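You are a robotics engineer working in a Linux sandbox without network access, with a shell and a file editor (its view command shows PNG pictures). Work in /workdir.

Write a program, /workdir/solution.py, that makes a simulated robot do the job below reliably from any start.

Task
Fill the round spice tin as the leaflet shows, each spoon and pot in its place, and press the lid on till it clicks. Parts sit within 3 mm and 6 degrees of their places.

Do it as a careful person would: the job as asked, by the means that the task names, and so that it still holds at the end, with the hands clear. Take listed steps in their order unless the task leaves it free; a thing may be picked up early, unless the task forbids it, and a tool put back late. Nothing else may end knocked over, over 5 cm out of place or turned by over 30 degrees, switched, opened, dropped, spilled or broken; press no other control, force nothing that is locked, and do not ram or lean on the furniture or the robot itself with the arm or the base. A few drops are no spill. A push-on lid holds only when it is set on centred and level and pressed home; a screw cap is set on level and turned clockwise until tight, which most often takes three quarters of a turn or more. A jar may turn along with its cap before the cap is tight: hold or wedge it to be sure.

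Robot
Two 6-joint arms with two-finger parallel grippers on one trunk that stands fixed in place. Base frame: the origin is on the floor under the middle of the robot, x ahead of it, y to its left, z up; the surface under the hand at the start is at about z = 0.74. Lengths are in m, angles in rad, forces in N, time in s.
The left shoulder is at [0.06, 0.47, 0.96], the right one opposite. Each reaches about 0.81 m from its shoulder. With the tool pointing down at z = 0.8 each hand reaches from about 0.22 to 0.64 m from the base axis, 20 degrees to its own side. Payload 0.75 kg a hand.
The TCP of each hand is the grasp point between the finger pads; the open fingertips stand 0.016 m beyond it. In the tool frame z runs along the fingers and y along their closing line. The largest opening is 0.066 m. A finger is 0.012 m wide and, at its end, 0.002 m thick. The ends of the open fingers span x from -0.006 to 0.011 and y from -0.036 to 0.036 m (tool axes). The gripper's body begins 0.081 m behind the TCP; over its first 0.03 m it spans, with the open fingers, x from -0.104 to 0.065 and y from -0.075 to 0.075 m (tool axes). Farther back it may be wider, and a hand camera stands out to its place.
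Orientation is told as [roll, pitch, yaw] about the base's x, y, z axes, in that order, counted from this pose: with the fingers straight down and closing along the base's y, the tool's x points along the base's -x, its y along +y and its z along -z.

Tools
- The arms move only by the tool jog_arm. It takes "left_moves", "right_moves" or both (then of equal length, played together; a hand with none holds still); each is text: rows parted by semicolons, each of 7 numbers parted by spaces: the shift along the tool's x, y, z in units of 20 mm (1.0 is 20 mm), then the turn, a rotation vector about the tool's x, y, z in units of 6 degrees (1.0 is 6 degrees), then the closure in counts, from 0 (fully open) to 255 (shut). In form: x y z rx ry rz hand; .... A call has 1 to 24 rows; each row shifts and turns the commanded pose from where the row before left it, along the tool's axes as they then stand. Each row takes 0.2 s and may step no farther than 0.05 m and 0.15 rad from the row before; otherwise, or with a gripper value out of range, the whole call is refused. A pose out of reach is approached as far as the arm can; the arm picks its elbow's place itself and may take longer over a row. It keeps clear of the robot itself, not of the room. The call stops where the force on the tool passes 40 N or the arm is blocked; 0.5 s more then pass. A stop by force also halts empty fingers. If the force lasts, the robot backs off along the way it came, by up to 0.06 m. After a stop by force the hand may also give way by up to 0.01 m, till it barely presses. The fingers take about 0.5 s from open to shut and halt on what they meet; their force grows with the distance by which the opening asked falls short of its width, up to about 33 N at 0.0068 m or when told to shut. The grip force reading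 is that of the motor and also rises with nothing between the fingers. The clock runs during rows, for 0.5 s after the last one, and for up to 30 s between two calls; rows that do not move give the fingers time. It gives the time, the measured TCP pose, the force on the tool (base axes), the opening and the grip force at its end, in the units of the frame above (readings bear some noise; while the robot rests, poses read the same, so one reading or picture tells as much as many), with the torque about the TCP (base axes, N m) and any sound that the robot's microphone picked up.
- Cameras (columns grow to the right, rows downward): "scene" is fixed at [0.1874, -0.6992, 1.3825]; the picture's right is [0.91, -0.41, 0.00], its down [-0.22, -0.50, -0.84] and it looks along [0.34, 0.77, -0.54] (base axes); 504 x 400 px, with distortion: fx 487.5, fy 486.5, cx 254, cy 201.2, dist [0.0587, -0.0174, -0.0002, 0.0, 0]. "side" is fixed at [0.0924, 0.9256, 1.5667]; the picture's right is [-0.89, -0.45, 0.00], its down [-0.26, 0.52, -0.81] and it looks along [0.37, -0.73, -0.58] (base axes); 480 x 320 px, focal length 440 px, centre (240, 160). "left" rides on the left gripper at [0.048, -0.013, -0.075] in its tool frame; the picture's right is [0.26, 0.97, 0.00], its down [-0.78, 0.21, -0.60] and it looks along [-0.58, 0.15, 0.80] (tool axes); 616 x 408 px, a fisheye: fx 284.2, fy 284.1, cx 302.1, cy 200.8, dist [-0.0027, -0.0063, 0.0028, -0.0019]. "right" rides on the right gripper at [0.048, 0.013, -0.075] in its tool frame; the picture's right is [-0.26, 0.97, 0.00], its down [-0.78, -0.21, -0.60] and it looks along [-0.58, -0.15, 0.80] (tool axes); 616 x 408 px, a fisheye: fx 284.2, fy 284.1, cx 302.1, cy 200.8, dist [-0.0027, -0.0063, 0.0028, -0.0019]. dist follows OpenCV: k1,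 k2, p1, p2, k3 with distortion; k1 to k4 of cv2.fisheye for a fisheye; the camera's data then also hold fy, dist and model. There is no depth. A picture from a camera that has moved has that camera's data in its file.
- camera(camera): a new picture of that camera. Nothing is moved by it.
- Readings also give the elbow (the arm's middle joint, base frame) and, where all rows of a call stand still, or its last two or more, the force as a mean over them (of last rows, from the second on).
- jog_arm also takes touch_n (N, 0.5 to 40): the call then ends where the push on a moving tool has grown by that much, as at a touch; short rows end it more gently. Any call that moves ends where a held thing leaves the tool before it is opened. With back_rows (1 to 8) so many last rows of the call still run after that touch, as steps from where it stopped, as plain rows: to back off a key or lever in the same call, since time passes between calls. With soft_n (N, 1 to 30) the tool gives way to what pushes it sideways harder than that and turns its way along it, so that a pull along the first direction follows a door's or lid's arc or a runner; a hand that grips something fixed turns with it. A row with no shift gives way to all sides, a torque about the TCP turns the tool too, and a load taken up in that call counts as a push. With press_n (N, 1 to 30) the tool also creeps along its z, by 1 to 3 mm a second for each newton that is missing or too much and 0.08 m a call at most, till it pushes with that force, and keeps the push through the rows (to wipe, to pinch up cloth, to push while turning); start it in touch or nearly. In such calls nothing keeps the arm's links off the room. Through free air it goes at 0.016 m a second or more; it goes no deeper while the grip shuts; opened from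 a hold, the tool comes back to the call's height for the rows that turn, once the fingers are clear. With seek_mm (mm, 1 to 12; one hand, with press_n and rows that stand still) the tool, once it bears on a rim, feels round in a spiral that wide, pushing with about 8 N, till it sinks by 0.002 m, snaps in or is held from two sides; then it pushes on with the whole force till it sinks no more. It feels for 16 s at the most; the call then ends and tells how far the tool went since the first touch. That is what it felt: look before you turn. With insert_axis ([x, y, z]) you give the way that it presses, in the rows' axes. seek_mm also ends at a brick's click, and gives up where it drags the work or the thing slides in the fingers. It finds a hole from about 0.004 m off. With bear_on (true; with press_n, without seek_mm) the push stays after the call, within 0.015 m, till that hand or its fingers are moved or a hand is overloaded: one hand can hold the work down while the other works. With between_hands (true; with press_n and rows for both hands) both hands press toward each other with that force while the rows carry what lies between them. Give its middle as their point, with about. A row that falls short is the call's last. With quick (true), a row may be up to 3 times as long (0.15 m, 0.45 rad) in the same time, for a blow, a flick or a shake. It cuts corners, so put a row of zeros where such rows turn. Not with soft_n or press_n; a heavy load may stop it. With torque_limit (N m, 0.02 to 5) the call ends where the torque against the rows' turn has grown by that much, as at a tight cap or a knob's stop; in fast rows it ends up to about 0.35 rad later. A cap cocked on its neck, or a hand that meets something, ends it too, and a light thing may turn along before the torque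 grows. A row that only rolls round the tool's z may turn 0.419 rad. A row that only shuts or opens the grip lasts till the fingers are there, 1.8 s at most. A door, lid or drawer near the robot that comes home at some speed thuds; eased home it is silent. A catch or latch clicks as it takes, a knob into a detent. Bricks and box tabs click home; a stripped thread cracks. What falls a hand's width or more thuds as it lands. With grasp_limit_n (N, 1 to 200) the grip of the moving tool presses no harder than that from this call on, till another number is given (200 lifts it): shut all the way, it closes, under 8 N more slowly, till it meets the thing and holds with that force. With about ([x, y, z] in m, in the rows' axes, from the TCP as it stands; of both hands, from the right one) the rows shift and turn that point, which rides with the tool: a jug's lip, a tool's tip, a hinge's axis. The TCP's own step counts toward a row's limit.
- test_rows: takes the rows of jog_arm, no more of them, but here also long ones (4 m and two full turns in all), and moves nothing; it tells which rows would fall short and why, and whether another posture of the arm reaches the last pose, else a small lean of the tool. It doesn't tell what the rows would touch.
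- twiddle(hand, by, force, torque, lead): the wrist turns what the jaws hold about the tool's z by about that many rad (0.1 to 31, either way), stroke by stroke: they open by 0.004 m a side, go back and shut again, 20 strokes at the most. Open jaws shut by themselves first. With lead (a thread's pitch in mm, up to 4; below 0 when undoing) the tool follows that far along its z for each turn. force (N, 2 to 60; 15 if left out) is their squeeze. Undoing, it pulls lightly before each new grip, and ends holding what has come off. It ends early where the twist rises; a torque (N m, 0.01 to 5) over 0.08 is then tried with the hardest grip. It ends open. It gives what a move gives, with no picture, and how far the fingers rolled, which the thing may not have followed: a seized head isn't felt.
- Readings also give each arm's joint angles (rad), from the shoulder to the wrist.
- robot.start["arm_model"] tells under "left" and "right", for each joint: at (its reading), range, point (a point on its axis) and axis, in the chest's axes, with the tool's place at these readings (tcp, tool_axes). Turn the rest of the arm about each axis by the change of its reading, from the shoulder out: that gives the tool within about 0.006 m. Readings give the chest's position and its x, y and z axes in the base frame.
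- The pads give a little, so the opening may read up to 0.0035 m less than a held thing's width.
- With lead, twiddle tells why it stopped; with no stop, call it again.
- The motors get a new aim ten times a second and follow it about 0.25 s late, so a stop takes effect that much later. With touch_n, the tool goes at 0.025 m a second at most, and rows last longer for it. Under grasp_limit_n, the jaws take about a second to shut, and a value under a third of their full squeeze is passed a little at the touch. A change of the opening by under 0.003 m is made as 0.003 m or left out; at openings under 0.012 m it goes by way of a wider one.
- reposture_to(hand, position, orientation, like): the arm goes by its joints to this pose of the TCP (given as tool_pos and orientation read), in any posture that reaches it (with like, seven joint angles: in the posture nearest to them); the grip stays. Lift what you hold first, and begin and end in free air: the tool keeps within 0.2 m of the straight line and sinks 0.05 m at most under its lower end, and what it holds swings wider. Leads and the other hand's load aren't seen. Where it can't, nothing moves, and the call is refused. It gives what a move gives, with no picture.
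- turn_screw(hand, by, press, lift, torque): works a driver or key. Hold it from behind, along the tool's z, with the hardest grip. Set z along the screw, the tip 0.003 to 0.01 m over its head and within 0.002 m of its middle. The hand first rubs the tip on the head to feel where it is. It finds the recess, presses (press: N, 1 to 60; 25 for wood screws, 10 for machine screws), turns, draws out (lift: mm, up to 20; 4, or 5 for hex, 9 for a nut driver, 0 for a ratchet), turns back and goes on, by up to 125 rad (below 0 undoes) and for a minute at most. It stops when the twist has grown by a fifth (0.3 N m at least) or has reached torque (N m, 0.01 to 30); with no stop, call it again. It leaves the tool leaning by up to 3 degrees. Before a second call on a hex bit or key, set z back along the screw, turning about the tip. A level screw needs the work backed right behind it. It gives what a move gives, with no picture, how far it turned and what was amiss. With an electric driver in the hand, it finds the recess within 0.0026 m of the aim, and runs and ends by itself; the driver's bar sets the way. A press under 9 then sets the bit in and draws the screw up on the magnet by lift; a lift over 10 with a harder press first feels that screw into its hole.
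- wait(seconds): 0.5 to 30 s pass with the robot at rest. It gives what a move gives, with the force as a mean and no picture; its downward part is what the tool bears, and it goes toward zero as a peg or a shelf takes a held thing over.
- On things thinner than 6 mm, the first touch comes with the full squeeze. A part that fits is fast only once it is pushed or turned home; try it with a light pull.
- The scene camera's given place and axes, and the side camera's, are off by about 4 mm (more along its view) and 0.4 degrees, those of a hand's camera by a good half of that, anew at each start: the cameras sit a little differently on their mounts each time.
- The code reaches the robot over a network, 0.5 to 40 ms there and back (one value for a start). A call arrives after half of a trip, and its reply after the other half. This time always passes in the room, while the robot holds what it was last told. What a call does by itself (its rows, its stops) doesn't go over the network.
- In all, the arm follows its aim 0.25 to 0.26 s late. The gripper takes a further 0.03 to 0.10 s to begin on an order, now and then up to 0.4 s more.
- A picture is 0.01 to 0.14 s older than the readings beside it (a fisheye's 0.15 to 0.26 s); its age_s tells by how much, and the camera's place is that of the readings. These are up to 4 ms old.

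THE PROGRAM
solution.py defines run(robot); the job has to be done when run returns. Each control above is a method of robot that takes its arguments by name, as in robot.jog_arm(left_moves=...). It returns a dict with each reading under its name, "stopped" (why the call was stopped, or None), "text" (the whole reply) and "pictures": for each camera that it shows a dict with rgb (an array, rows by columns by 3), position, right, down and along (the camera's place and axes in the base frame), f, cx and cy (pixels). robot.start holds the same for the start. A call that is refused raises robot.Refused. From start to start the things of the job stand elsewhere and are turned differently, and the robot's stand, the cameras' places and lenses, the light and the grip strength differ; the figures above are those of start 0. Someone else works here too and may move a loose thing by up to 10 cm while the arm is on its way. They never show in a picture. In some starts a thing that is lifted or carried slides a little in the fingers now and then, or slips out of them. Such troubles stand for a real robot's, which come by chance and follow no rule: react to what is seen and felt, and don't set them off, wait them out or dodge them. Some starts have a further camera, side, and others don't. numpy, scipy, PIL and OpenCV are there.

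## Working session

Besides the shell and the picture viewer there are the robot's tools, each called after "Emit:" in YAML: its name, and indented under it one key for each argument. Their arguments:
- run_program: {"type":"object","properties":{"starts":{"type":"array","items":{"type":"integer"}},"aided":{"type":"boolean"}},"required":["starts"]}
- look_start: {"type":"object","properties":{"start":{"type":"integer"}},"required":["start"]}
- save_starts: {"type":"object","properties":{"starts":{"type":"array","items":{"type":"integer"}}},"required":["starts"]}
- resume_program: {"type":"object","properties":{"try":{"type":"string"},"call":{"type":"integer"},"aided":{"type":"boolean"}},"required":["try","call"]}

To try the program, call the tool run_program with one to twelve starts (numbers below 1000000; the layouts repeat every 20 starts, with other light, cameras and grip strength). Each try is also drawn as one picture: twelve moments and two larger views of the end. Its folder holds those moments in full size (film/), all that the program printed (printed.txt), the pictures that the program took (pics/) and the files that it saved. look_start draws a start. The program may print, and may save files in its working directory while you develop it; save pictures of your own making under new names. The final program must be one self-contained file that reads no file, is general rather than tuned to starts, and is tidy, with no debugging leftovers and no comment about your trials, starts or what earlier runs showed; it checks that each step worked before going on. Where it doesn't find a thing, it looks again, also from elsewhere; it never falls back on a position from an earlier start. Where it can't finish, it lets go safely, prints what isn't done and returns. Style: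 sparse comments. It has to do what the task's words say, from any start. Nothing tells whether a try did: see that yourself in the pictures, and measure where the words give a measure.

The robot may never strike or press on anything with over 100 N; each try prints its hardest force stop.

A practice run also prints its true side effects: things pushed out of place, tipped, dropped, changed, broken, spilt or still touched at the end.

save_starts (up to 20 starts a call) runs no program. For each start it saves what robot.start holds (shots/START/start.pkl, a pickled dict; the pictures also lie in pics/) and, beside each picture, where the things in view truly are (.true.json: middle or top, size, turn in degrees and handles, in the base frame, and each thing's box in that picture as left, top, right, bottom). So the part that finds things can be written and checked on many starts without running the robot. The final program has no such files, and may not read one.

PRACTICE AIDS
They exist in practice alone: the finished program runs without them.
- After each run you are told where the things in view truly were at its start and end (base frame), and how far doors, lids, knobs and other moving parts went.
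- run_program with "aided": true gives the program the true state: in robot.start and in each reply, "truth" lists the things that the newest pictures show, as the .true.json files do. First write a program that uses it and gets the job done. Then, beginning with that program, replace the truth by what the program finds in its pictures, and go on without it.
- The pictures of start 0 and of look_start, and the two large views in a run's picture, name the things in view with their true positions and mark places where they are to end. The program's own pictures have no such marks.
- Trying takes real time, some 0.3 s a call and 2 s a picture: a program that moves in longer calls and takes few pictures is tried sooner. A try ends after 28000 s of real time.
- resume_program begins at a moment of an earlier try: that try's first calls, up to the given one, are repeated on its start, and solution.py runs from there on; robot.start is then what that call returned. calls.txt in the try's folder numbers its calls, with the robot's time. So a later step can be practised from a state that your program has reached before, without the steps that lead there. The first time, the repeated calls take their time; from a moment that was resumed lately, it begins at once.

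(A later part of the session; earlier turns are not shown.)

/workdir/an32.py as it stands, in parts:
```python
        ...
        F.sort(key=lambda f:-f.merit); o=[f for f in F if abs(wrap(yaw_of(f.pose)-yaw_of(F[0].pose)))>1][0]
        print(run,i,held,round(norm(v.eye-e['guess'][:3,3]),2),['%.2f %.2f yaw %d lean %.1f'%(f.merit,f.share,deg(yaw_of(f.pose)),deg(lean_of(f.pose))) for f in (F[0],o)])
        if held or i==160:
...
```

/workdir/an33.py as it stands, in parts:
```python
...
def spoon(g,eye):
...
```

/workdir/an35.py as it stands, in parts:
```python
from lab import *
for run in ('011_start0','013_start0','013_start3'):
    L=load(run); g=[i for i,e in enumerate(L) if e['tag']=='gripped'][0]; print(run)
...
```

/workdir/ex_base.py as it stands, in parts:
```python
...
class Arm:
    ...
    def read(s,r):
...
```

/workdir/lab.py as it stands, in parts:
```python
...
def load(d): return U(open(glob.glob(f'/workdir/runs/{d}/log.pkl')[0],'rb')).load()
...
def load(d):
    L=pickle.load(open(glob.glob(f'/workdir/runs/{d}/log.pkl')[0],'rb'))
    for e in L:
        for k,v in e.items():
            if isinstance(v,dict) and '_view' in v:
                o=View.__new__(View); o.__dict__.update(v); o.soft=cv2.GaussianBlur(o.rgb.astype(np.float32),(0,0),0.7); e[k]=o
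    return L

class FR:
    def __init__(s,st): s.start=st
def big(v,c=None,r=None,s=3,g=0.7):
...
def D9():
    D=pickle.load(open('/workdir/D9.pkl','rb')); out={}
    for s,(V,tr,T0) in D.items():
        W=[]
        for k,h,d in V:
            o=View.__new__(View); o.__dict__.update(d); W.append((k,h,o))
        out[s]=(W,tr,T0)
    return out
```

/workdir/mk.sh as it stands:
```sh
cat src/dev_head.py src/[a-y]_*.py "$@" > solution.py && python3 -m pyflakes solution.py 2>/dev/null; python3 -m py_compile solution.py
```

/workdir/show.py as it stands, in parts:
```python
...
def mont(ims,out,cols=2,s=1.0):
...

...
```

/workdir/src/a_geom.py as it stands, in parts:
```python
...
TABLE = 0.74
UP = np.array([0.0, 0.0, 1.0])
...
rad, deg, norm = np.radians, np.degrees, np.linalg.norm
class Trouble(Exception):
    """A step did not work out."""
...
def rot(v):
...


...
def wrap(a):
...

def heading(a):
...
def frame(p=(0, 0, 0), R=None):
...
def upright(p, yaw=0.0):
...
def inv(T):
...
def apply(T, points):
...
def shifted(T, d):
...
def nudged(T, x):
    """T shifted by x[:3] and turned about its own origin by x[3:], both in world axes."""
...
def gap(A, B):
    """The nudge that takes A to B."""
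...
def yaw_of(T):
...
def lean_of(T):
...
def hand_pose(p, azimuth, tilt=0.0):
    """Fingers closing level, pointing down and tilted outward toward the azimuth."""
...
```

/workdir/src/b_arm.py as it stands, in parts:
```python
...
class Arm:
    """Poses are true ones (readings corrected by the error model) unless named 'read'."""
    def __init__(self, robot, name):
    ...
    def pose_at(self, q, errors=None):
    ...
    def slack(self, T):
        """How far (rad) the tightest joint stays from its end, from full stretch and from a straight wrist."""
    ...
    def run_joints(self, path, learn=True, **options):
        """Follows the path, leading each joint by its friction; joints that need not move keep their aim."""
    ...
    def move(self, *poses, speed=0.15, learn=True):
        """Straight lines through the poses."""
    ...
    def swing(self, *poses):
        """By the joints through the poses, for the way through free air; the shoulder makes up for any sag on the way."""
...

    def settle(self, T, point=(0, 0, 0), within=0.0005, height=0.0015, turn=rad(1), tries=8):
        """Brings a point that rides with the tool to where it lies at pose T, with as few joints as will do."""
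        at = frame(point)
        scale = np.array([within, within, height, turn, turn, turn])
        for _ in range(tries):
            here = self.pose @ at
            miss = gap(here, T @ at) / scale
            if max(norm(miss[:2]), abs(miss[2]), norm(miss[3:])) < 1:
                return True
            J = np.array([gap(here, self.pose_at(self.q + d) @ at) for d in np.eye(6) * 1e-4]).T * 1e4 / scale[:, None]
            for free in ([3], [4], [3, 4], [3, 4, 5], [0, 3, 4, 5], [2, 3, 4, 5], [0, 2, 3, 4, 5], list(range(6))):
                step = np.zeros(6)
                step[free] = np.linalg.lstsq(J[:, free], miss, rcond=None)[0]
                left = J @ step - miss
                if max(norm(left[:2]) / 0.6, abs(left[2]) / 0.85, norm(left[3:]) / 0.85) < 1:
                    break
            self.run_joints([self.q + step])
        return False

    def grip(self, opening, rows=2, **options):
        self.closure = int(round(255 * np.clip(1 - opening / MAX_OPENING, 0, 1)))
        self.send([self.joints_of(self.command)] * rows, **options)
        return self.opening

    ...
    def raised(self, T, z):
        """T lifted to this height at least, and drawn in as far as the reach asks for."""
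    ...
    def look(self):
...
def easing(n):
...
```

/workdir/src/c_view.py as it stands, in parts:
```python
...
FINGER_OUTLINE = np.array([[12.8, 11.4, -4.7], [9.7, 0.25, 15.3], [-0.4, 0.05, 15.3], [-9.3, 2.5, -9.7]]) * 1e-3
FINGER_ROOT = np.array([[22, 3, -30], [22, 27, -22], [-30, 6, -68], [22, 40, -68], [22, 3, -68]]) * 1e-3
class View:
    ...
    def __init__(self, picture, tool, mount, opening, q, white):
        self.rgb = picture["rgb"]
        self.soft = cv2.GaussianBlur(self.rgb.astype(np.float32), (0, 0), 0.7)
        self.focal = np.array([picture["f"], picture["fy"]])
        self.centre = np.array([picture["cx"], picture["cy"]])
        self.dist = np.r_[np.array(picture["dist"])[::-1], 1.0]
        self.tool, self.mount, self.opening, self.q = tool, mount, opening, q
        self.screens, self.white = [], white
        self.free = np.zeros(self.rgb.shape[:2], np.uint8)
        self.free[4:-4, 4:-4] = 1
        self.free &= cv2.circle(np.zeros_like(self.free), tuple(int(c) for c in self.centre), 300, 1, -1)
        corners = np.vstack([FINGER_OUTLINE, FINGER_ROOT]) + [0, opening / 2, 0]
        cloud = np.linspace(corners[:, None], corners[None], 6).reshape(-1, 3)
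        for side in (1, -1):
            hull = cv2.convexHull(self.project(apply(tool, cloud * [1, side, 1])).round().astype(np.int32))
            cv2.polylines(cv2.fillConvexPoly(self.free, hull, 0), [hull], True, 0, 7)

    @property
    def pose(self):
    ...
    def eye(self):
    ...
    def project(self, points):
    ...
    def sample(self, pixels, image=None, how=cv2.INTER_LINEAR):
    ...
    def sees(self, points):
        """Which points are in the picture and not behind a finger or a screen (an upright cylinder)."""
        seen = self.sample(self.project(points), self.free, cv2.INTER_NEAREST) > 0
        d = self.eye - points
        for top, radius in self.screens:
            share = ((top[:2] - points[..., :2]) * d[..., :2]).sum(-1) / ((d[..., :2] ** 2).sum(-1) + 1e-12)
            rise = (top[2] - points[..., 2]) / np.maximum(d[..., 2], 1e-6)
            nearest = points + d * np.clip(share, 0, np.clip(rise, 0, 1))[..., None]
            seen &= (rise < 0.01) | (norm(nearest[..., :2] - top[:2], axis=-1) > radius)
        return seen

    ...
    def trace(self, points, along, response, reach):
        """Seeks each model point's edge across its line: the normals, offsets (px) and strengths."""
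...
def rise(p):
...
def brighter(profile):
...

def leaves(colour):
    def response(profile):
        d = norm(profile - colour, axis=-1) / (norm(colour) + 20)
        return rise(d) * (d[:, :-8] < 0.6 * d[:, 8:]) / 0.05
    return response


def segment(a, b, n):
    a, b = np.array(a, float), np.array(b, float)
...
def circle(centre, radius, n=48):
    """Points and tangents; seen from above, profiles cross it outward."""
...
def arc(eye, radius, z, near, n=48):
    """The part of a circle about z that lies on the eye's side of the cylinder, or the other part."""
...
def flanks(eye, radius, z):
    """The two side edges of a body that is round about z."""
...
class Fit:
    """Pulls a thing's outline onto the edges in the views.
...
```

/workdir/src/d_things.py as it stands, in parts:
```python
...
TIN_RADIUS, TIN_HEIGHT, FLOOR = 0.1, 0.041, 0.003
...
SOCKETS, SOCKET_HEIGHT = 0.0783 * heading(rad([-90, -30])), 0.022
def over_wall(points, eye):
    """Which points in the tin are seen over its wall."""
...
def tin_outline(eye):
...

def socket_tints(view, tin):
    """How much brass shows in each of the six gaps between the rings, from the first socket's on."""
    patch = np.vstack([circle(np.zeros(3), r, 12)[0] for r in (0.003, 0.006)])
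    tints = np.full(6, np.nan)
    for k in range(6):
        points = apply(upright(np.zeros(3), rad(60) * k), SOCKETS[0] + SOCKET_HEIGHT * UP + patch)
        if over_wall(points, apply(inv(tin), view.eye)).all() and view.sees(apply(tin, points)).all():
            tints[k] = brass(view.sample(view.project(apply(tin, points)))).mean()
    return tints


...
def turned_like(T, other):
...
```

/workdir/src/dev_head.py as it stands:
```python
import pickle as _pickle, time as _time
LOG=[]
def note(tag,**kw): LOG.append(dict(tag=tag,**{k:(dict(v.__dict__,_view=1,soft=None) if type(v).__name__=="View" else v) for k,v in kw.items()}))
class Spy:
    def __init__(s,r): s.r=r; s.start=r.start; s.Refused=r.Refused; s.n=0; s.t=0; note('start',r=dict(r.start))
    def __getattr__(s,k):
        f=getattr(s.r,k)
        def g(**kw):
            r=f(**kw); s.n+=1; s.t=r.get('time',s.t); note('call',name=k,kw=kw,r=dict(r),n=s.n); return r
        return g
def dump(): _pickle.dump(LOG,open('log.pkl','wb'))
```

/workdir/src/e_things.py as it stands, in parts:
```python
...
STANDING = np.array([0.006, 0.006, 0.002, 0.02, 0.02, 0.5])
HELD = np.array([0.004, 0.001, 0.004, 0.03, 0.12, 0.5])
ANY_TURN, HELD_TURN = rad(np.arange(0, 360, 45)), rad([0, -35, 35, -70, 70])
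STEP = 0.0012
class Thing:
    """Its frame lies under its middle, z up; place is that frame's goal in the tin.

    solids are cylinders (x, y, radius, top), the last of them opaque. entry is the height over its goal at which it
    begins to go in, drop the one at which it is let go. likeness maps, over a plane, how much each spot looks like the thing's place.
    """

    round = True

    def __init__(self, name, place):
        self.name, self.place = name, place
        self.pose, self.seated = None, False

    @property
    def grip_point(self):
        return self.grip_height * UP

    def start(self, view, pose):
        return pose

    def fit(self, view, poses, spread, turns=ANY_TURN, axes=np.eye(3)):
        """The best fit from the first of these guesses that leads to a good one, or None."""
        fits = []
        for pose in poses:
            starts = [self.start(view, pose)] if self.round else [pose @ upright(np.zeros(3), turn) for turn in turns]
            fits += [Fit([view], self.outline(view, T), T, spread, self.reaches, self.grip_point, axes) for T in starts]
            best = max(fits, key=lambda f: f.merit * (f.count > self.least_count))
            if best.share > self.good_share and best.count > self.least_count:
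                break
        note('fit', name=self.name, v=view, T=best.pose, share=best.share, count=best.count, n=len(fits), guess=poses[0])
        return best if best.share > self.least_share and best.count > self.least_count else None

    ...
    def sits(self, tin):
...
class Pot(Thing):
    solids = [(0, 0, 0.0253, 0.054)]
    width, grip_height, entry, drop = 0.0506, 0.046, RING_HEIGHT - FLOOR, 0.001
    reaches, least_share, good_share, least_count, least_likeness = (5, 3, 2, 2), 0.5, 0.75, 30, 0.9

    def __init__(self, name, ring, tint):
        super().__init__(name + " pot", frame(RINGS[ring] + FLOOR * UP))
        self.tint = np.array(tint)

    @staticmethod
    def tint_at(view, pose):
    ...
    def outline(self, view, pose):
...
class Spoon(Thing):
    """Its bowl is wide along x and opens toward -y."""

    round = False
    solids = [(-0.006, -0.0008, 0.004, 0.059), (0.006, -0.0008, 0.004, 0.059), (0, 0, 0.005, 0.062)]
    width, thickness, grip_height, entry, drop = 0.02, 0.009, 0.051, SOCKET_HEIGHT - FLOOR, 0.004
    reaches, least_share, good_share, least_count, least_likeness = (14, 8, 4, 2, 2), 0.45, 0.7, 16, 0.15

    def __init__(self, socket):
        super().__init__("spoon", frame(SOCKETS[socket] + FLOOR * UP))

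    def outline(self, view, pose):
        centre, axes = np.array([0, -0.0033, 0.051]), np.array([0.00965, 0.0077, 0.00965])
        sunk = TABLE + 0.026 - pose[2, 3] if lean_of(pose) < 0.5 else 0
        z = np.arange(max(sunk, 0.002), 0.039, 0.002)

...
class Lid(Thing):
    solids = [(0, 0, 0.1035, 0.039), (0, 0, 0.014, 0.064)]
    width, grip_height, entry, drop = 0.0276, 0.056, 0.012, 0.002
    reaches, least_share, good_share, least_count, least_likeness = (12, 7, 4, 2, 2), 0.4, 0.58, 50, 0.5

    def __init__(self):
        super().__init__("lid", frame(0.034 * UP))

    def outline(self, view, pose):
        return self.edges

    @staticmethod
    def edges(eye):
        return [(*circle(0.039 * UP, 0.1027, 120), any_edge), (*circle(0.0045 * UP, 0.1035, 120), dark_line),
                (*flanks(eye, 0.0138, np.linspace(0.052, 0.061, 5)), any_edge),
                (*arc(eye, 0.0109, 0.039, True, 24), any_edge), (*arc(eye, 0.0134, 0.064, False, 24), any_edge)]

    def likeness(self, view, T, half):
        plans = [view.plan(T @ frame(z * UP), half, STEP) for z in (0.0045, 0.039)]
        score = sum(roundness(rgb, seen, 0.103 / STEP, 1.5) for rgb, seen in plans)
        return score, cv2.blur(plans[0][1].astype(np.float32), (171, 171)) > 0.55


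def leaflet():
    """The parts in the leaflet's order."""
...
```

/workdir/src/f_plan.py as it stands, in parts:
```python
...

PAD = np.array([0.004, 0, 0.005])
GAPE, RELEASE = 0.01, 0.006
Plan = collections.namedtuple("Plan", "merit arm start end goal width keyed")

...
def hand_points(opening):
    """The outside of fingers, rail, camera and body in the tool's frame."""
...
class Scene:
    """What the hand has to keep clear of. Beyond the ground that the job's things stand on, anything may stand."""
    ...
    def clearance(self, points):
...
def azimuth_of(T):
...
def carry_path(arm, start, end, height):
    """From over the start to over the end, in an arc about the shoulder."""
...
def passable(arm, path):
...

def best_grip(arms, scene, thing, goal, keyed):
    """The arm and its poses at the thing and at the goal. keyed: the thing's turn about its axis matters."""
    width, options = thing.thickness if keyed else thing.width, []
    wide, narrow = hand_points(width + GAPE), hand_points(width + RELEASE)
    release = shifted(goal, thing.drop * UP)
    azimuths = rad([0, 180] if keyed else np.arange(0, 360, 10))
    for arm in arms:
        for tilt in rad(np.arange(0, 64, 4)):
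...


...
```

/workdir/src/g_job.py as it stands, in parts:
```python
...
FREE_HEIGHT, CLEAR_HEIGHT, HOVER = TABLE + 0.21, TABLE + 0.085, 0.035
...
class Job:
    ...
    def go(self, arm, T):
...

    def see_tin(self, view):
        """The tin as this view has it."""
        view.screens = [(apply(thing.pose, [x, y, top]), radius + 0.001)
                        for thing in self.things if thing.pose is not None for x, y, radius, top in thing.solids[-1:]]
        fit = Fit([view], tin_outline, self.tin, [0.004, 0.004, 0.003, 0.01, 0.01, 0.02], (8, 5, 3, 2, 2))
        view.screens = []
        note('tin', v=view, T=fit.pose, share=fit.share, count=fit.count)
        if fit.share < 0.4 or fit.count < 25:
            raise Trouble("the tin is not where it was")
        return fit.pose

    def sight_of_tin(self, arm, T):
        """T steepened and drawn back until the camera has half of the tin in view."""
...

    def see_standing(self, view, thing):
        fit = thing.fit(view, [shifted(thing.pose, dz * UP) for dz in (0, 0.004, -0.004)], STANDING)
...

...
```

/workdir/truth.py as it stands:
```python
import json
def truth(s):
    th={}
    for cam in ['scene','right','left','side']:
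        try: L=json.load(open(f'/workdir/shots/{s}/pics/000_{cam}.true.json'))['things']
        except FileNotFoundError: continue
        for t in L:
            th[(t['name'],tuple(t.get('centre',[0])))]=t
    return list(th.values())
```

```bash
cd /workdir; cp -r src src_bak1; python3 - <<'E'
import re
def sub(f,a,b):
    s=open(f).read(); assert s.count(a)==1,(f,a,s.count(a)); open(f,'w').write(s.replace(a,b))
# finger masks with depth
sub('src/c_view.py','''        corners = np.vstack([FINGER_OUTLINE, FINGER_ROOT]) + [0, opening / 2, 0]
        cloud = np.linspace(corners[:, None], corners[None], 6).reshape(-1, 3)
        for side in (1, -1):
            hull = cv2.convexHull(self.project(apply(tool, cloud * [1, side, 1])).round().astype(np.int32))
            cv2.polylines(cv2.fillConvexPoly(self.free, hull, 0), [hull], True, 0, 7)
''','''        self.free = np.dstack([self.free] + [self.beside_finger(side) for side in (1, -1)])

    def beside_finger(self, side):
        corners = (np.vstack([FINGER_OUTLINE, FINGER_ROOT]) + [0, self.opening / 2, 0]) * [1, side, 1]
        cloud = np.linspace(corners[:, None], corners[None], 6).reshape(-1, 3)
        hull = cv2.convexHull(self.project(apply(self.tool, cloud)).round().astype(np.int32))
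        return cv2.polylines(cv2.fillConvexPoly(np.ones(self.rgb.shape[:2], np.uint8), hull, 0), [hull], True, 0, 7)
''')
sub('src/c_view.py','''        seen = self.sample(self.project(points), self.free, cv2.INTER_NEAREST) > 0
''','''        free = self.sample(self.project(points), self.free, cv2.INTER_NEAREST) > 0
        across, seen = (points - self.tool[:3, 3]) @ self.tool[:3, 1], free[..., 0]
        for layer, side in ((1, 1), (2, -1)):
            seen = seen & (free[..., layer] | (np.maximum(side * across, side * self.mount[1, 3]) < self.opening / 2 + 0.001))
''')
sub('src/c_view.py','''def leaves(colour):
    def response(profile):
        d = norm(profile - colour, axis=-1) / (norm(colour) + 20)
        return rise(d) * (d[:, :-8] < 0.6 * d[:, 8:]) / 0.05
    return response


''','')
sub('lab.py','''o.soft=cv2.GaussianBlur(o.rgb.astype(np.float32),(0,0),0.7); e[k]=o''','''o.soft=cv2.GaussianBlur(o.rgb.astype(np.float32),(0,0),0.7); e[k]=o; fixfree(o)''')
sub('lab.py','''class FR:''','''def fixfree(o):
    if o.free is None or o.free.ndim==2:
        f=np.zeros(o.rgb.shape[:2],np.uint8); f[4:-4,4:-4]=1; f&=cv2.circle(np.zeros_like(f),tuple(int(c) for c in o.centre),300,1,-1)
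        o.free=np.dstack([f]+[o.beside_finger(s) for s in (1,-1)])
def note(*a,**k): pass
class FR:''')
sub('lab.py','''o.__dict__.update(d); W.append''','''o.__dict__.update(d); fixfree(o); W.append''')
sub('src/dev_head.py','soft=None','soft=None,free=None')
E
cat > an36.py <<'E'
from lab import *
ims=[]; sp=Spoon(1)
def socket_outline(eye):
    parts=[]
    for s in SOCKETS:
        for p,a in (arc(eye-s,0.0077,SOCKET_HEIGHT,False,32),flanks(eye-s,0.0077,np.linspace(.017,.021,4))):
            k=over_wall(p+s,eye); parts.append((p[k]+s,a[k],leaves_brass))
    return tin_outline(eye)+parts
for run,idx in (('013_start0',(180,186,192,197)),('013_start3',(184,190,197,208))):
    L=load(run); g=[e for e in L if e['tag']=='gripped'][0]; held=g['held']; tin=[e for e in L if e['tag']=='tin'][0]['T']
    v0=[e for e in L[:[i for i,e in enumerate(L) if e['tag']=='gripped'][0]] if e['tag']=='fit'][-1]['v']
    P=v0.tool@held; held=inv(v0.tool)@P@upright(np.zeros(3),azimuth_of(v0.tool)-yaw_of(P)); print(apply(held,sp.grip_point)*1e3)
    held=shifted(held,[0,-apply(held,sp.grip_point)[1],0]); h0=held
    for i in idx:
        v=L[i]['v']; pose,axes=v.tool@h0,rot(azimuth_of(v.tool)*UP); at=frame(sp.grip_point)
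        G=[nudged(pose@at,np.r_[s*UP,p*axes[:,1]])@inv(at) for p in rad([0,6,-6,14,-14]) for s in (0,-.004,.004)]
        F=[Fit([v],sp.outline(v,T),T,[.002,.001,.002,.06,.12,.1],sp.reaches,sp.grip_point,axes) for T in G]
        f=max(F,key=lambda f:f.merit); d=gap(pose@at,f.pose@at)
        t=Fit([v],socket_outline,tin,[0.004,0.004,0.003,0.01,0.01,0.02],(8,5,3,2,2))
        m=f.pose[:3,3]-apply(t.pose,SOCKETS[1]+SOCKET_HEIGHT*UP)
        print(i,'%.2f/%d'%(f.share,f.count),axes.T@d[:3]*1e3,deg(axes.T@d[3:]),'lean %.1f'%deg(lean_of(f.pose)),'tip-mouth',axes.T@m*1e3,'tin %.2f/%d'%(t.share,t.count),gap(tin@frame(SOCKETS[1]),t.pose@frame(SOCKETS[1]))[:3]*1e3)
        im,dd=big(v,(345,105),(70,105),2.5,.7); cv2.putText(im,str(i),(5,20),0,.7,(255,255,0),2); ims.append(im)
        for T,O,c in ((f.pose,sp.outline(v,f.pose),(255,0,255)),(t.pose,socket_outline,(0,255,255))):
            for p,_,_ in O(apply(inv(T),v.eye)):
                if len(p): p=apply(T,p); dd(v.project(p[v.sees(p)]),c,1.2)
mont(ims,'v/a.png',4)
E
python3 an36.py
```

```text
[3.91 0.38 4.64]
180 0.62/36 [-0.2  -0.24 -0.26] [ 4.76 -2.54 -2.  ] lean 10.9 tip-mouth [-106.63    1.98   61.09] tin 0.75/235 [-0.02  0.03 -0.19]
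186 0.60/29 [-0.16  0.22  3.53] [ 3.16  7.68 -1.1 ] lean 7.6 tip-mouth [-5.48  0.17  7.92] tin 0.65/92 [-1.08  0.97  0.29]
192 0.61/27 [-0.5   0.1   2.32] [ 2.47 15.47 -1.22] lean 11.0 tip-mouth [-3.1  -0.76  1.  ] tin 0.51/68 [-1.11  0.59  0.09]
197 0.67/32 [-0.93 -0.01  3.83] [ 3.91 10.34 -0.84] lean 4.3 tip-mouth [-3.45  0.98  2.83] tin 0.55/77 [-1.37  0.77  0.57]
[ 6.15 -0.45  6.01]
184 0.65/39 [ 1.81 -0.92 -0.16] [ 0.42 -1.17  0.87] lean 12.4 tip-mouth [-112.94   -2.89   56.93] tin 0.67/223 [ 0.22 -0.15 -0.18]
190 0.57/33 [ 0.36 -1.1   1.58] [ 0.15 -1.27 -0.57] lean 0.4 tip-mouth [0.99 0.96 7.45] tin 0.63/76 [-1.69  0.9   1.02]
197 0.49/20 [ 1.17 -1.13  0.64] [  2.2  -14.48   1.44] lean 14.7 tip-mouth [11.72  2.27 -7.78] tin 0.55/83 [ 0.41 -1.16  0.62]
208 0.49/17 [ 1.13 -1.08  0.94] [ 1.4  -4.46  0.73] lean 3.2 tip-mouth [  0.56   1.86 -14.6 ] tin 0.18/28 [-1.12  0.   -1.21]
```

View /workdir/v/a.png

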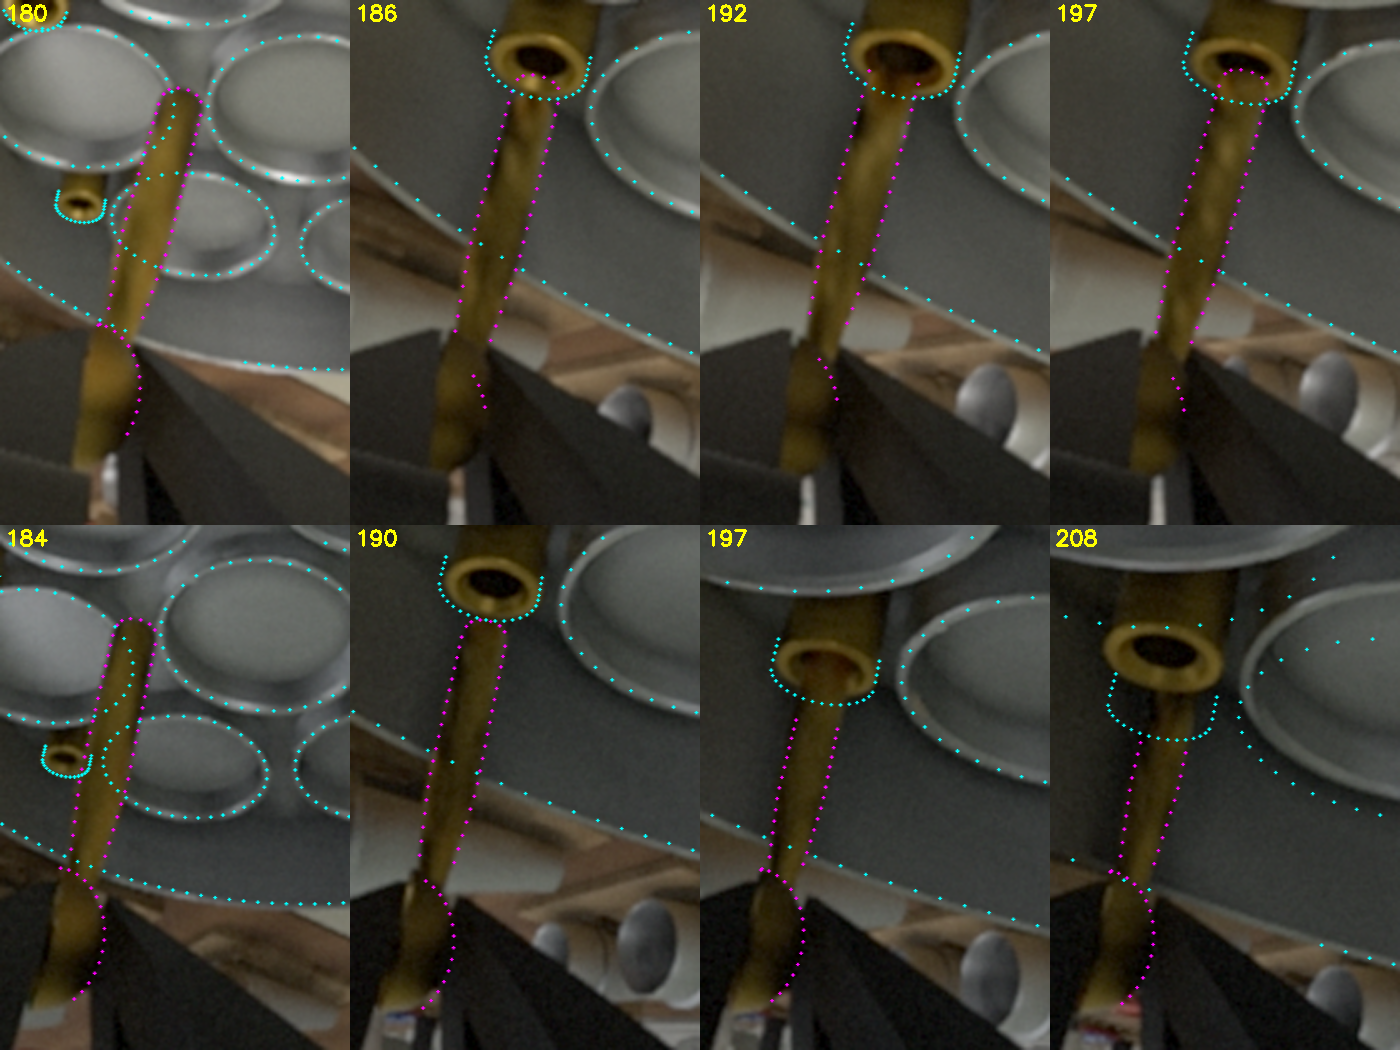

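```bash
cd /workdir; cat > an37.py <<'E'
from lab import *
from scipy.optimize import least_squares
V=[]
for run in ('013_start0','013_start3','012_start0','012_start3'):
    L=load(run); tin=[e for e in L if e['tag']=='calib'][0]['tin']
    for i,e in enumerate(L):
        if e['tag']=='cal' and e['T'] is not None: V.append((e['v'],turned_like(e['T'],tin),1))
        if e['tag']=='tin' and e['share']>.6: V.append((e['v'],e['T'],2))
    for i in {'013_start0':(186,),'013_start3':(190,)}.get(run,()):
        v=L[i]['v']; f=Fit([v],tin_outline,tin,[0.004,0.004,0.003,0.01,0.01,0.02],(8,5,3,2,2)); V.append((v,f.pose,3))
def darker(p): return -brighter(p)
def pts(x,k):
    c=np.r_[(x[0]*heading(rad([-90,-30][k])+x[3]))[:2],x[1]]; return circle(c,x[2],24)
for name,resp,x in (('outer',any_edge,[.0783,.0215,.0075,0]),('hole',brighter,[.0783,.0205,.0042,0])):
  x=np.array(x)
  for it in range(3):
    D=[]
    for v,T,kind in V:
        for k in (0,1):
            p,a=pts(x,k); ok=over_wall(p,apply(inv(T),v.eye))&v.sees(apply(T,p))
            if ok.mean()<.95: continue
            n,o,s=v.trace(apply(T,p),a@T[:3,:3].T,resp,1.5); D.append((v,T,k,n,v.project(apply(T,p))+n*o[:,None],s>1,kind))
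    res=lambda x:np.concatenate([(((v.project(apply(T,pts(x,k)[0]))-q)*n).sum(1))[m] for v,T,k,n,q,m,_ in D])
    r=least_squares(res,x,loss='cauchy',f_scale=.5,x_scale=[1e-3]*3+[.01]); x=r.x
  print(name,x*1e3,len(D),np.median(abs(r.fun)))
  for v,T,k,n,q,m,kind in D:
    if kind==3:
        r=least_squares(lambda d:(((v.project(apply(T,pts(x+[0,0,d[2],0],k)[0])+[d[0],d[1],0])-q)*n).sum(1))[m],np.zeros(3),x_scale=1e-3,loss='cauchy',f_scale=.5); print('  close',r.x*1e3,m.sum())
E
python3 an37.py
```

```text
outer [78.3  20.95  7.78 -0.03] 112 0.30453615096280323
  close [ 0.31  0.22 -0.13] 6
  close [ 0.31 -0.02 -0.08] 12
hole [78.52 20.54  4.37  3.65] 114 0.3161668678892303
  close [-0.06  0.29  0.21] 2
  close [-0.11 -0.05  0.12] 8
```

```bash
cd /workdir; python3 - <<'E'
def sub(f,a,b):
    s=open(f).read(); assert s.count(a)==1,(f,a,s.count(a)); open(f,'w').write(s.replace(a,b))
def between(f,a,b,new):
    s=open(f).read(); i=s.index(a); j=s.index(b,i) if b else len(s); open(f,'w').write(s[:i]+new+s[j:])
sub('src/c_view.py','< self.opening / 2 + 0.001','< self.opening / 2 + 0.002')
between('src/b_arm.py','    def settle(','    def grip(','''    def slopes(self, q, at):
        """How a frame that rides with the tool moves with each joint."""
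        here = self.pose_at(q) @ at
        return np.array([gap(here, self.pose_at(q + d) @ at) for d in np.eye(6) * 1e-4]).T * 1e4

    def settle(self, T, point, within=0.0005, height=0.0015, turn=rad(1.5), tries=8):
        """Brings a point that rides with the tool to where it lies at pose T, with as few joints as will do."""
        at = frame(point)
        scale = np.array([within, within, height, turn, turn, turn])
        for _ in range(tries):
            miss = gap(self.pose @ at, T @ at) / scale
            if max(norm(miss[:2]), abs(miss[2]), norm(miss[3:])) < 1:
                return
            J = self.slopes(self.q, at) / scale[:, None]
            for free in ([3], [4], [3, 4], [3, 4, 5], [0, 3, 4, 5], [1, 3, 4, 5], [2, 3, 4, 5], [0, 2, 3, 4, 5], list(range(6))):
                step = np.zeros(6)
                step[free] = np.linalg.lstsq(J[:, free], miss, rcond=None)[0]
                left = J @ step - miss
                if max(norm(left[:2]) / 0.6, abs(left[2]) / 0.85, norm(left[3:]) / 0.85) < 1:
                    break
            self.run_joints([self.q + step])

    def slide(self, rise, point, speed=0.04, learn=True):
        """Takes the point straight up or down. Base and elbow stay stuck in their friction, which keeps the line true."""
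        at, free, scale = frame(point), [1, 3, 4, 5], np.array([1, 1, 1, 60, 60, 60])
        path, start = [self.q], self.pose @ at
        for share in easing(int(abs(rise) / (0.2 * speed)) + 3):
            q = path[-1].copy()
            miss = gap(self.pose_at(q) @ at, shifted(start, share * rise * UP)) / scale
            q[free] += np.linalg.lstsq(self.slopes(q, at)[:, free] / scale[:, None], miss, rcond=None)[0]
            path.append(q)
        self.run_joints(np.array(path[1:]), learn)

''')
sub('src/d_things.py','''def socket_tints(''','''def socket_outline(eye):
    edges = []
    for socket in SOCKETS:
        for (points, along), response in ((arc(eye - socket, 0.0076, 0.021, False, 32), leaves_brass), (circle(0.0205 * UP, 0.0044, 16), brighter)):
            seen = over_wall(points + socket, eye)
            edges.append((points[seen] + socket, along[seen], response))
    return edges


def socket_tints(''')
sub('src/e_things.py','''HELD = np.array([0.004, 0.001, 0.004, 0.03, 0.12, 0.5])
ANY_TURN, HELD_TURN = rad(np.arange(0, 360, 45)), rad([0, -35, 35, -70, 70])''','''HELD = np.array([0.002, 0.001, 0.003, 0.05, 0.12, 0.08])
ANY_TURN = rad(np.arange(0, 360, 45))''')
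sub('src/e_things.py','''    round = True

''','''    round = True
    pad = np.array([0.004, 0, 0.005])

''')
sub('src/e_things.py','''    def start(self, view, pose):
        return pose
''','''    def start(self, view, pose):
        return pose

    def spin(self, azimuth):
        """How far fingers that close from this azimuth turn the thing."""
        return 0 * azimuth

    def grip(self, azimuth, tilt):
        """The hand's pose in the thing's frame."""
        return hand_pose(self.grip_point, azimuth, tilt) @ frame(-self.pad)

    def turn_cost(self, turn):
        return 0 if self.round or abs(wrap(turn)) < 0.01 else 1 + 0.5 * abs(wrap(turn))
''')
sub('src/e_things.py','''    width, thickness, grip_height, entry, drop = 0.02, 0.009, 0.051, SOCKET_HEIGHT - FLOOR, 0.004
    reaches, least_share, good_share, least_count, least_likeness = (14, 8, 4, 2, 2), 0.45, 0.7, 16, 0.15
''','''    pad = np.array([0.0033, 0, 0.001])
    width, thickness, grip_height, entry, drop = 0.02, 0.009, 0.051, SOCKET_HEIGHT - FLOOR, 0.002
    reaches, least_share, good_share, least_count, least_likeness = (14, 8, 4, 2, 2), 0.4, 0.8, 15, 0.15
''')
sub('src/e_things.py','''        super().__init__("spoon", frame(SOCKETS[socket] + FLOOR * UP))
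''','''        super().__init__("spoon", frame(SOCKETS[socket] + FLOOR * UP))

    def spin(self, azimuth):
        return wrap(2 * azimuth) / 2
''')
sub('src/e_things.py','width, grip_height, entry, drop = 0.0506, 0.046,','width, thickness, grip_height, entry, drop = 0.0506, 0.0506, 0.046,')
sub('src/e_things.py','width, grip_height, entry, drop = 0.0276, 0.056,','width, thickness, grip_height, entry, drop = 0.0276, 0.0276, 0.056,')
sub('src/f_plan.py','''PAD = np.array([0.004, 0, 0.005])
GAPE, RELEASE = 0.01, 0.006
Plan = collections.namedtuple("Plan", "merit arm start end goal width keyed")''','''GAPE, RELEASE, MOST_SPIN = 0.01, 0.006, rad(62)
TILTS, AZIMUTHS = rad(np.arange(0, 64, 4)), rad(np.arange(0, 360, 10))
Plan = collections.namedtuple("Plan", "merit arm start")''')
between('src/f_plan.py','def best_grip(',None,'''def best_grip(arms, scene, thing, goal):
    """The arm and the grip that suit both the thing's place and the goal."""
    wide, narrow = hand_points(thing.width + GAPE), hand_points(thing.thickness + RELEASE)
    release, options = shifted(goal, thing.drop * UP), []
    for arm in arms:
        for tilt in TILTS:
            grips = [(azimuth, thing.grip(azimuth, tilt)) for azimuth in AZIMUTHS]
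            here = [(scene.merit(arm, thing.pose @ grip, wide), a - thing.spin(a), thing.pose @ grip)
                    for a, grip in grips if abs(thing.spin(a)) < MOST_SPIN]
            here = [option for option in here if option[0] > -np.inf]
            there = [(scene.merit(arm, release @ grip, narrow), b, release @ grip) for b, grip in grips if here]
            options += [(first + second - 0.6 * tilt ** 2 - thing.turn_cost(b - a), arm, start, end)
                        for first, a, start in here for second, b, end in there if second > -np.inf]
    for merit, arm, start, end in sorted(options, key=lambda option: -option[0])[:300]:
        if passable(arm, carry_path(arm, start, end, start[2, 3] + 0.08)):
            note('plan', name=thing.name, h=arm.name, merit=merit, start=start, end=end)
            return Plan(merit, arm, start)
    return None


def best_turn(arm, scene, thing, held, goal):
    """The held thing's turn about its axis, from the goal's, that suits the hand best."""
    hand, options = hand_points(thing.thickness + RELEASE), []
    for turn in AZIMUTHS:
        T = goal @ upright(thing.drop * UP, turn) @ inv(held)
        options.append((scene.merit(arm, T, hand) - thing.turn_cost(turn), turn, T))
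    for merit, turn, T in sorted(options, key=lambda option: -option[0]):
        if merit > -np.inf and passable(arm, carry_path(arm, arm.pose, T, T[2, 3] + 0.08)):
            note('msg', text='turn %.0f merit %.1f az %.0f' % (deg(turn), merit, deg(azimuth_of(T))))
            return turn
    raise Trouble("the %s's place is out of reach" % thing.name)


def hand_for(arm, held, goal, usual):
    """The hand's pose that has the held thing's foot at the goal, as upright as the reach allows."""
    turn = gap(usual, goal @ inv(held))[3:]
    for share in (1, 0.7, 0.4, 0):
        R = rot(share * turn) @ usual[:3, :3]
        T = frame(goal[:3, 3] - R @ held[:3, 3], R)
        if arm.slack(T) > 0.01:
            return T
    raise Trouble("the place is out of reach")
''')
between('src/g_job.py','    def see_tin(','    def sight_of_tin(','''    def see_tin(self, view):
        """The tin as this view has it."""
        view.screens = [(apply(thing.pose, [x, y, top]), radius + 0.001)
                        for thing in self.things if thing.pose is not None for x, y, radius, top in thing.solids[-1:]]
        fit = Fit([view], lambda eye: tin_outline(eye) + socket_outline(eye), self.tin, [0.004, 0.004, 0.003, 0.01, 0.01, 0.02], (8, 5, 3, 2, 2))
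        view.screens = []
        note('tin', v=view, T=fit.pose, share=fit.share, count=fit.count)
        if fit.share < 0.35 or fit.count < 25:
            raise Trouble("the tin is not where it was")
        return fit.pose

''')
between('src/g_job.py','    def see_standing(',None,'''    def see_standing(self, view, thing, turns=ANY_TURN):
        fit = thing.fit(view, [shifted(thing.pose, dz * UP) for dz in (0, 0.004, -0.004)], STANDING, turns)
        if not fit:
            raise Trouble("the %s is not where it was" % thing.name)
        thing.pose = fit.pose

    def see_held(self, arm, thing, held, free=True):
        """The view and the thing's pose in the tool's frame. Its lean is sought only while it hangs free."""
        view = arm.look()
        pose, axes = view.tool @ held, rot(azimuth_of(view.tool) * UP)
        at = frame(thing.grip_point)
        guesses = [nudged(pose @ at, np.r_[slide * UP, pitch * axes[:, 1]]) @ inv(at)
                   for pitch in rad([0, 6, -6, 14, -14] if free else [0]) for slide in (0, -0.004, 0.004, -0.008)]
        fit = thing.fit(view, guesses, HELD * (1 if free else [1, 1, 1, 0.3, 0.05, 0.3]), [0], axes) if arm.opening > 0.002 else None
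        if not fit:
            raise Trouble("the %s is not in the hand" % thing.name)
        thing.pose = fit.pose
        return view, inv(view.tool) @ fit.pose

    # handling

    def close_on(self, thing, arm, start):
        """Grips the thing as at this pose. Returns the thing's pose in the tool's frame."""
        offset = start[:3, 3] - apply(thing.pose, thing.grip_point)

        def aim(height):
            return frame(apply(thing.pose, thing.grip_point) + offset + height * UP, start[:3, :3])

        self.go(arm, aim(HOVER))
        arm.grip(thing.width + GAPE)
        self.see_standing(arm.look(), thing)
        arm.settle(aim(0.027), thing.pad, within=0.001, height=0.003, turn=rad(2))
        arm.slide(aim(0)[2, 3] - arm.pose[2, 3], thing.pad, 0.06)
        self.see_standing(arm.look(), thing)
        arm.settle(aim(0), thing.pad, within=0.0008, height=0.001, turn=rad(2), tries=6)
        arm.grip(0, rows=5)
        spin = thing.spin(azimuth_of(arm.pose) - yaw_of(thing.pose)) * (arm.opening < thing.thickness + 0.003)
        held = inv(arm.pose) @ thing.pose @ upright(np.zeros(3), spin)
        note('gripped', name=thing.name, opening=arm.opening, held=held)
        if not thing.thickness - 0.007 < arm.opening < thing.width + 0.003:
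            raise Trouble("the %s was not gripped" % thing.name)
        return shifted(held, [0, -apply(held, thing.grip_point)[1], 0])

    def let_go(self, thing, arm, held):
        """Opens, rises and sees whether the thing sits in its place."""
        foot = arm.pose @ held
        arm.grip(arm.opening + RELEASE + 0.002, rows=4)
        arm.slide(HOVER, thing.pad, 0.06)
        thing.pose = upright(np.r_[foot[:2, 3], TABLE + thing.place[2, 3]], yaw_of(foot))
        view = arm.look()
        self.see_standing(view, thing, [0])
        thing.seated = thing.sits(self.see_tin(view))

    def put(self, thing, arm, held, place):
        place = place @ upright(np.zeros(3), best_turn(arm, self.scene(thing), thing, held, self.tin @ place))
        usual = self.tin @ place @ inv(held)

        def aim(height, ahead=0.0):
            return hand_for(arm, held, shifted(tin @ place, height * UP + ahead * heading(azimuth_of(usual))), usual)

        def height():
            return (arm.pose @ held)[2, 3] - (tin @ place)[2, 3]

        arm.slide(0.025, held[:3, 3], 0.06)
        over = arm.raised(usual, CLEAR_HEIGHT + thing.grip_height)
        arm.swing(*carry_path(arm, arm.pose, self.sight_of_tin(arm, over), over[2, 3]))
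        view, held = self.see_held(arm, thing, held)
        tin = self.see_tin(view)
        arm.swing(arm.raised(aim(0), over[2, 3]))
        arm.move(aim(thing.entry + 0.013), speed=0.08)
        for ahead in (0, -0.0025, 0.0025, 0, -0.004, 0.004):
            view, held = self.see_held(arm, thing, held)
            tin = self.see_tin(view)
            arm.settle(aim(thing.entry + 0.011, ahead), held[:3, 3], within=0.0015, height=0.004)
            arm.slide(thing.entry + 0.004 - height(), held[:3, 3])
            arm.settle(aim(thing.entry + 0.004, ahead), held[:3, 3], height=0.002)
            arm.slide(max(thing.entry - 0.01, thing.drop) - height(), held[:3, 3], 0.025, learn=False)
            view, held = self.see_held(arm, thing, held, free=False)
            note('down', name=thing.name, miss=thing.pose[:3, 3] - (tin @ place)[:3, 3], lean=lean_of(thing.pose))
            if height() < thing.entry - 0.005:
                break
            arm.slide(thing.entry + 0.013 - height(), held[:3, 3], learn=False)
        else:
            raise Trouble("the %s did not go in" % thing.name)
        if height() > thing.drop + 0.002:
            arm.slide(thing.drop - height(), held[:3, 3], 0.025, learn=False)
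        self.let_go(thing, arm, held)

    def square_up(self, spoon):
        """Turns a spoon in its socket by closing the fingers flat on its bowl."""
        turn = np.clip(wrap(yaw_of(self.tin) - yaw_of(spoon.pose)), -rad(50), rad(50))
        scene, hand = self.scene(spoon), hand_points(spoon.width + GAPE)
        grips = [(tilt, upright(spoon.pose[:3, 3], yaw_of(spoon.pose)) @ spoon.grip(turn + flip, tilt)) for flip in (0, np.pi) for tilt in TILTS]
        merit, arm, start = max((Plan(scene.merit(arm, T, hand) - 0.6 * tilt ** 2, arm, T) for arm in self.arms for tilt, T in grips), key=lambda plan: plan.merit)
        note('plan', name='square', h=arm.name, merit=merit, start=start, end=start)
        if merit == -np.inf:
            raise Trouble("no grip was found to turn the spoon")
        self.let_go(spoon, arm, self.close_on(spoon, arm, start))

    def scene(self, thing):
        return Scene(self.tin, [other for other in self.things if other is not thing], self.ground)

    def step(self, thing):
        """One move of the thing toward its place."""
        if not thing.round and norm((self.tin @ thing.place - thing.pose)[:3, 3]) < 0.006:
            return self.square_up(thing)
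        plan = best_grip(self.arms, self.scene(thing), thing, self.tin @ thing.place)
        if not plan:
            raise Trouble("no grip was found for the %s" % thing.name)
        self.put(thing, plan.arm, self.close_on(thing, plan.arm, plan.start), thing.place)
''')
E
cat an26.py; sh mk.sh ex6.py
```

```text
from lab import *
from truth import truth
import time
note=lambda *a,**k:LAST.update(k)
import lab; LAST={}; lab.note=note
rows={}
for s in range(20):
    st=pickle.load(open(f'shots/{s}/start.pkl','rb')); arms=[Arm(FR(st),h) for h in('left','right')]
    tr={}
    for t in truth(s): tr.setdefault(t['name'],[]).append(t)
    P=lambda t:upright([*t['centre'][:2],t['foot_top_z'][0]],rad(t['yaw']))
    tin=P(tr['spice tin'][0]); th=leaflet(); sp=list(tr.get('spice spoon',[]))
    try:
        for t in th: t.pose=P(sp.pop() if t.name=='spoon' else tr['spice tin lid' if t.name=='lid' else t.name][0])
    except Exception as e: print(s,'missing',e); continue
    ground=np.vstack([circle(tin[:3,3],.1,16)[0]]+[circle(t.pose[:3,3],t.solids[0][2]+.005,16)[0] for t in th])
    out=[]; t0=time.time()
    for k,t in enumerate(th):
        sc=Scene(tin,[o for o in th if o is not t],ground)
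        steps=[(tin@t.place,False)]
        if t.name=='spoon': steps=[(tin@t.place,False),(tin@th[1].place,False),(tin@t.place,True)][k:]
        for j,(goal,keyed) in enumerate(steps):
            r=best_grip(arms,sc,t,goal,keyed)
            if r is None: out.append(t.name[:3]+':NONE')
            else:
                a,A,B=r[1:4]; hand=hand_points(t.width+GAPE); pts=apply(A,hand)
                pump=np.maximum(norm(pts[:,:2]-[.409,.215],axis=1)-.012,pts[:,2]-.886).min()
                rows.setdefault((k,j,t.name),[]).append([a.name=='left',deg(np.arccos(-A[2,2])),deg(azimuth_of(A)),deg(azimuth_of(B)),sc.clearance(pts)*1e3,sc.clearance(apply(B,hand_points(t.width+RELEASE)))*1e3,a.slack(A)*100,a.slack(B)*100,pump*1e3,LAST['merit']])
            if not(t.name=='spoon' and k==0 and j==0): t.pose=goal
    print(s,out,round(time.time()-t0,1))
np.set_printoptions(precision=0)
for k,r in rows.items(): r=np.array(r); print(k,len(r),'left',r[:,0].sum(),'\n  min',r.min(0)[1:],'\n  med',np.median(r,0)[1:],'\n  max',r.max(0)[1:])
```

```bash
cd /workdir; cat > an26.py <<'E'
from lab import *
from truth import truth
import time
note=lambda *a,**k:LAST.update(k)
import lab; LAST={}; lab.note=note
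rows={}
for s in range(20):
    st=pickle.load(open(f'shots/{s}/start.pkl','rb')); arms=[Arm(FR(st),h) for h in('left','right')]
    tr={}
    for t in truth(s): tr.setdefault(t['name'],[]).append(t)
    P=lambda t:upright([*t['centre'][:2],t['foot_top_z'][0]],rad(t['yaw']))
    tin=P(tr['spice tin'][0]); th=leaflet(); sp=list(tr.get('spice spoon',[]))
    try:
        for t in th: t.pose=P(sp.pop() if t.name=='spoon' else tr['spice tin lid' if t.name=='lid' else t.name][0])
    except Exception as e: print(s,'missing',e); continue
    ground=np.vstack([circle(tin[:3,3],.1,16)[0]]+[circle(t.pose[:3,3],t.solids[0][2]+.005,16)[0] for t in th])
    out=[]; t0=time.time()
    for k,t in enumerate(th[:int(sys.argv[1])]):
        sc=Scene(tin,[o for o in th if o is not t],ground); goal=tin@t.place
        r=best_grip(arms,sc,t,goal)
        if r is None: out.append(t.name[:3]+':NONE'+str(t.pose[:2,3]))
        else:
            a,A,B=r.arm,r.start,LAST['end']; hand=hand_points(t.width+GAPE); pts=apply(A,hand)
            pump=np.maximum(norm(pts[:,:2]-[.409,.215],axis=1)-.012,pts[:,2]-.886).min()
            rows.setdefault((k,t.name),[]).append([a.name=='left',deg(np.arccos(-A[2,2])),deg(azimuth_of(A)),deg(azimuth_of(B)),sc.clearance(pts)*1e3,sc.clearance(apply(B,hand_points(t.thickness+RELEASE)))*1e3,a.slack(A)*100,a.slack(B)*100,pump*1e3,LAST['merit']*10,deg(wrap(azimuth_of(A)-yaw_of(t.pose))),deg(wrap(azimuth_of(B)-yaw_of(tin)))])
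        t.pose=goal
    if out: print(s,out,round(time.time()-t0,1))
np.set_printoptions(precision=0)
print('tilt az0 az1 clr0 clr1 slack0 slack1 pump merit rel0 rel1')
for k,r in rows.items(): r=np.array(r); print(k,len(r),'left',r[:,0].sum(),'\n  min',r.min(0)[1:],'\n  med',np.median(r,0)[1:],'\n  max',r.max(0)[1:])
E
python3 an26.py 2
```

```text
9 ['spo:NONE[0.69 0.06]'] 0.4
16 ['spo:NONE[0.69 0.05]'] 0.5
tilt az0 az1 clr0 clr1 slack0 slack1 pump merit rel0 rel1
(0, 'spoon') 18 left 18.0 
  min [ 48. -56. -98.   1.   5.   2.   2.  76. -84.  30.   0.] 
  med [ 52. -30. -86.   9.   5.   8.   7.  91. -48.  60.   0.] 
  max [ 56. -17. -69.  11.   6.  16.  11. 105. -33.  60.  20.]
(1, 'spoon') 20 left 20.0 
  min [  28.  -47. -100.   18.    5.    8.   15.   78.  -51.   50.    0.] 
  med [ 36. -28. -90.  27.   5.  13.  23.  97. -48.  60.   0.] 
  max [ 44.  -5. -78.  34.   5.  18.  28. 112. -41.  60.   0.]
```

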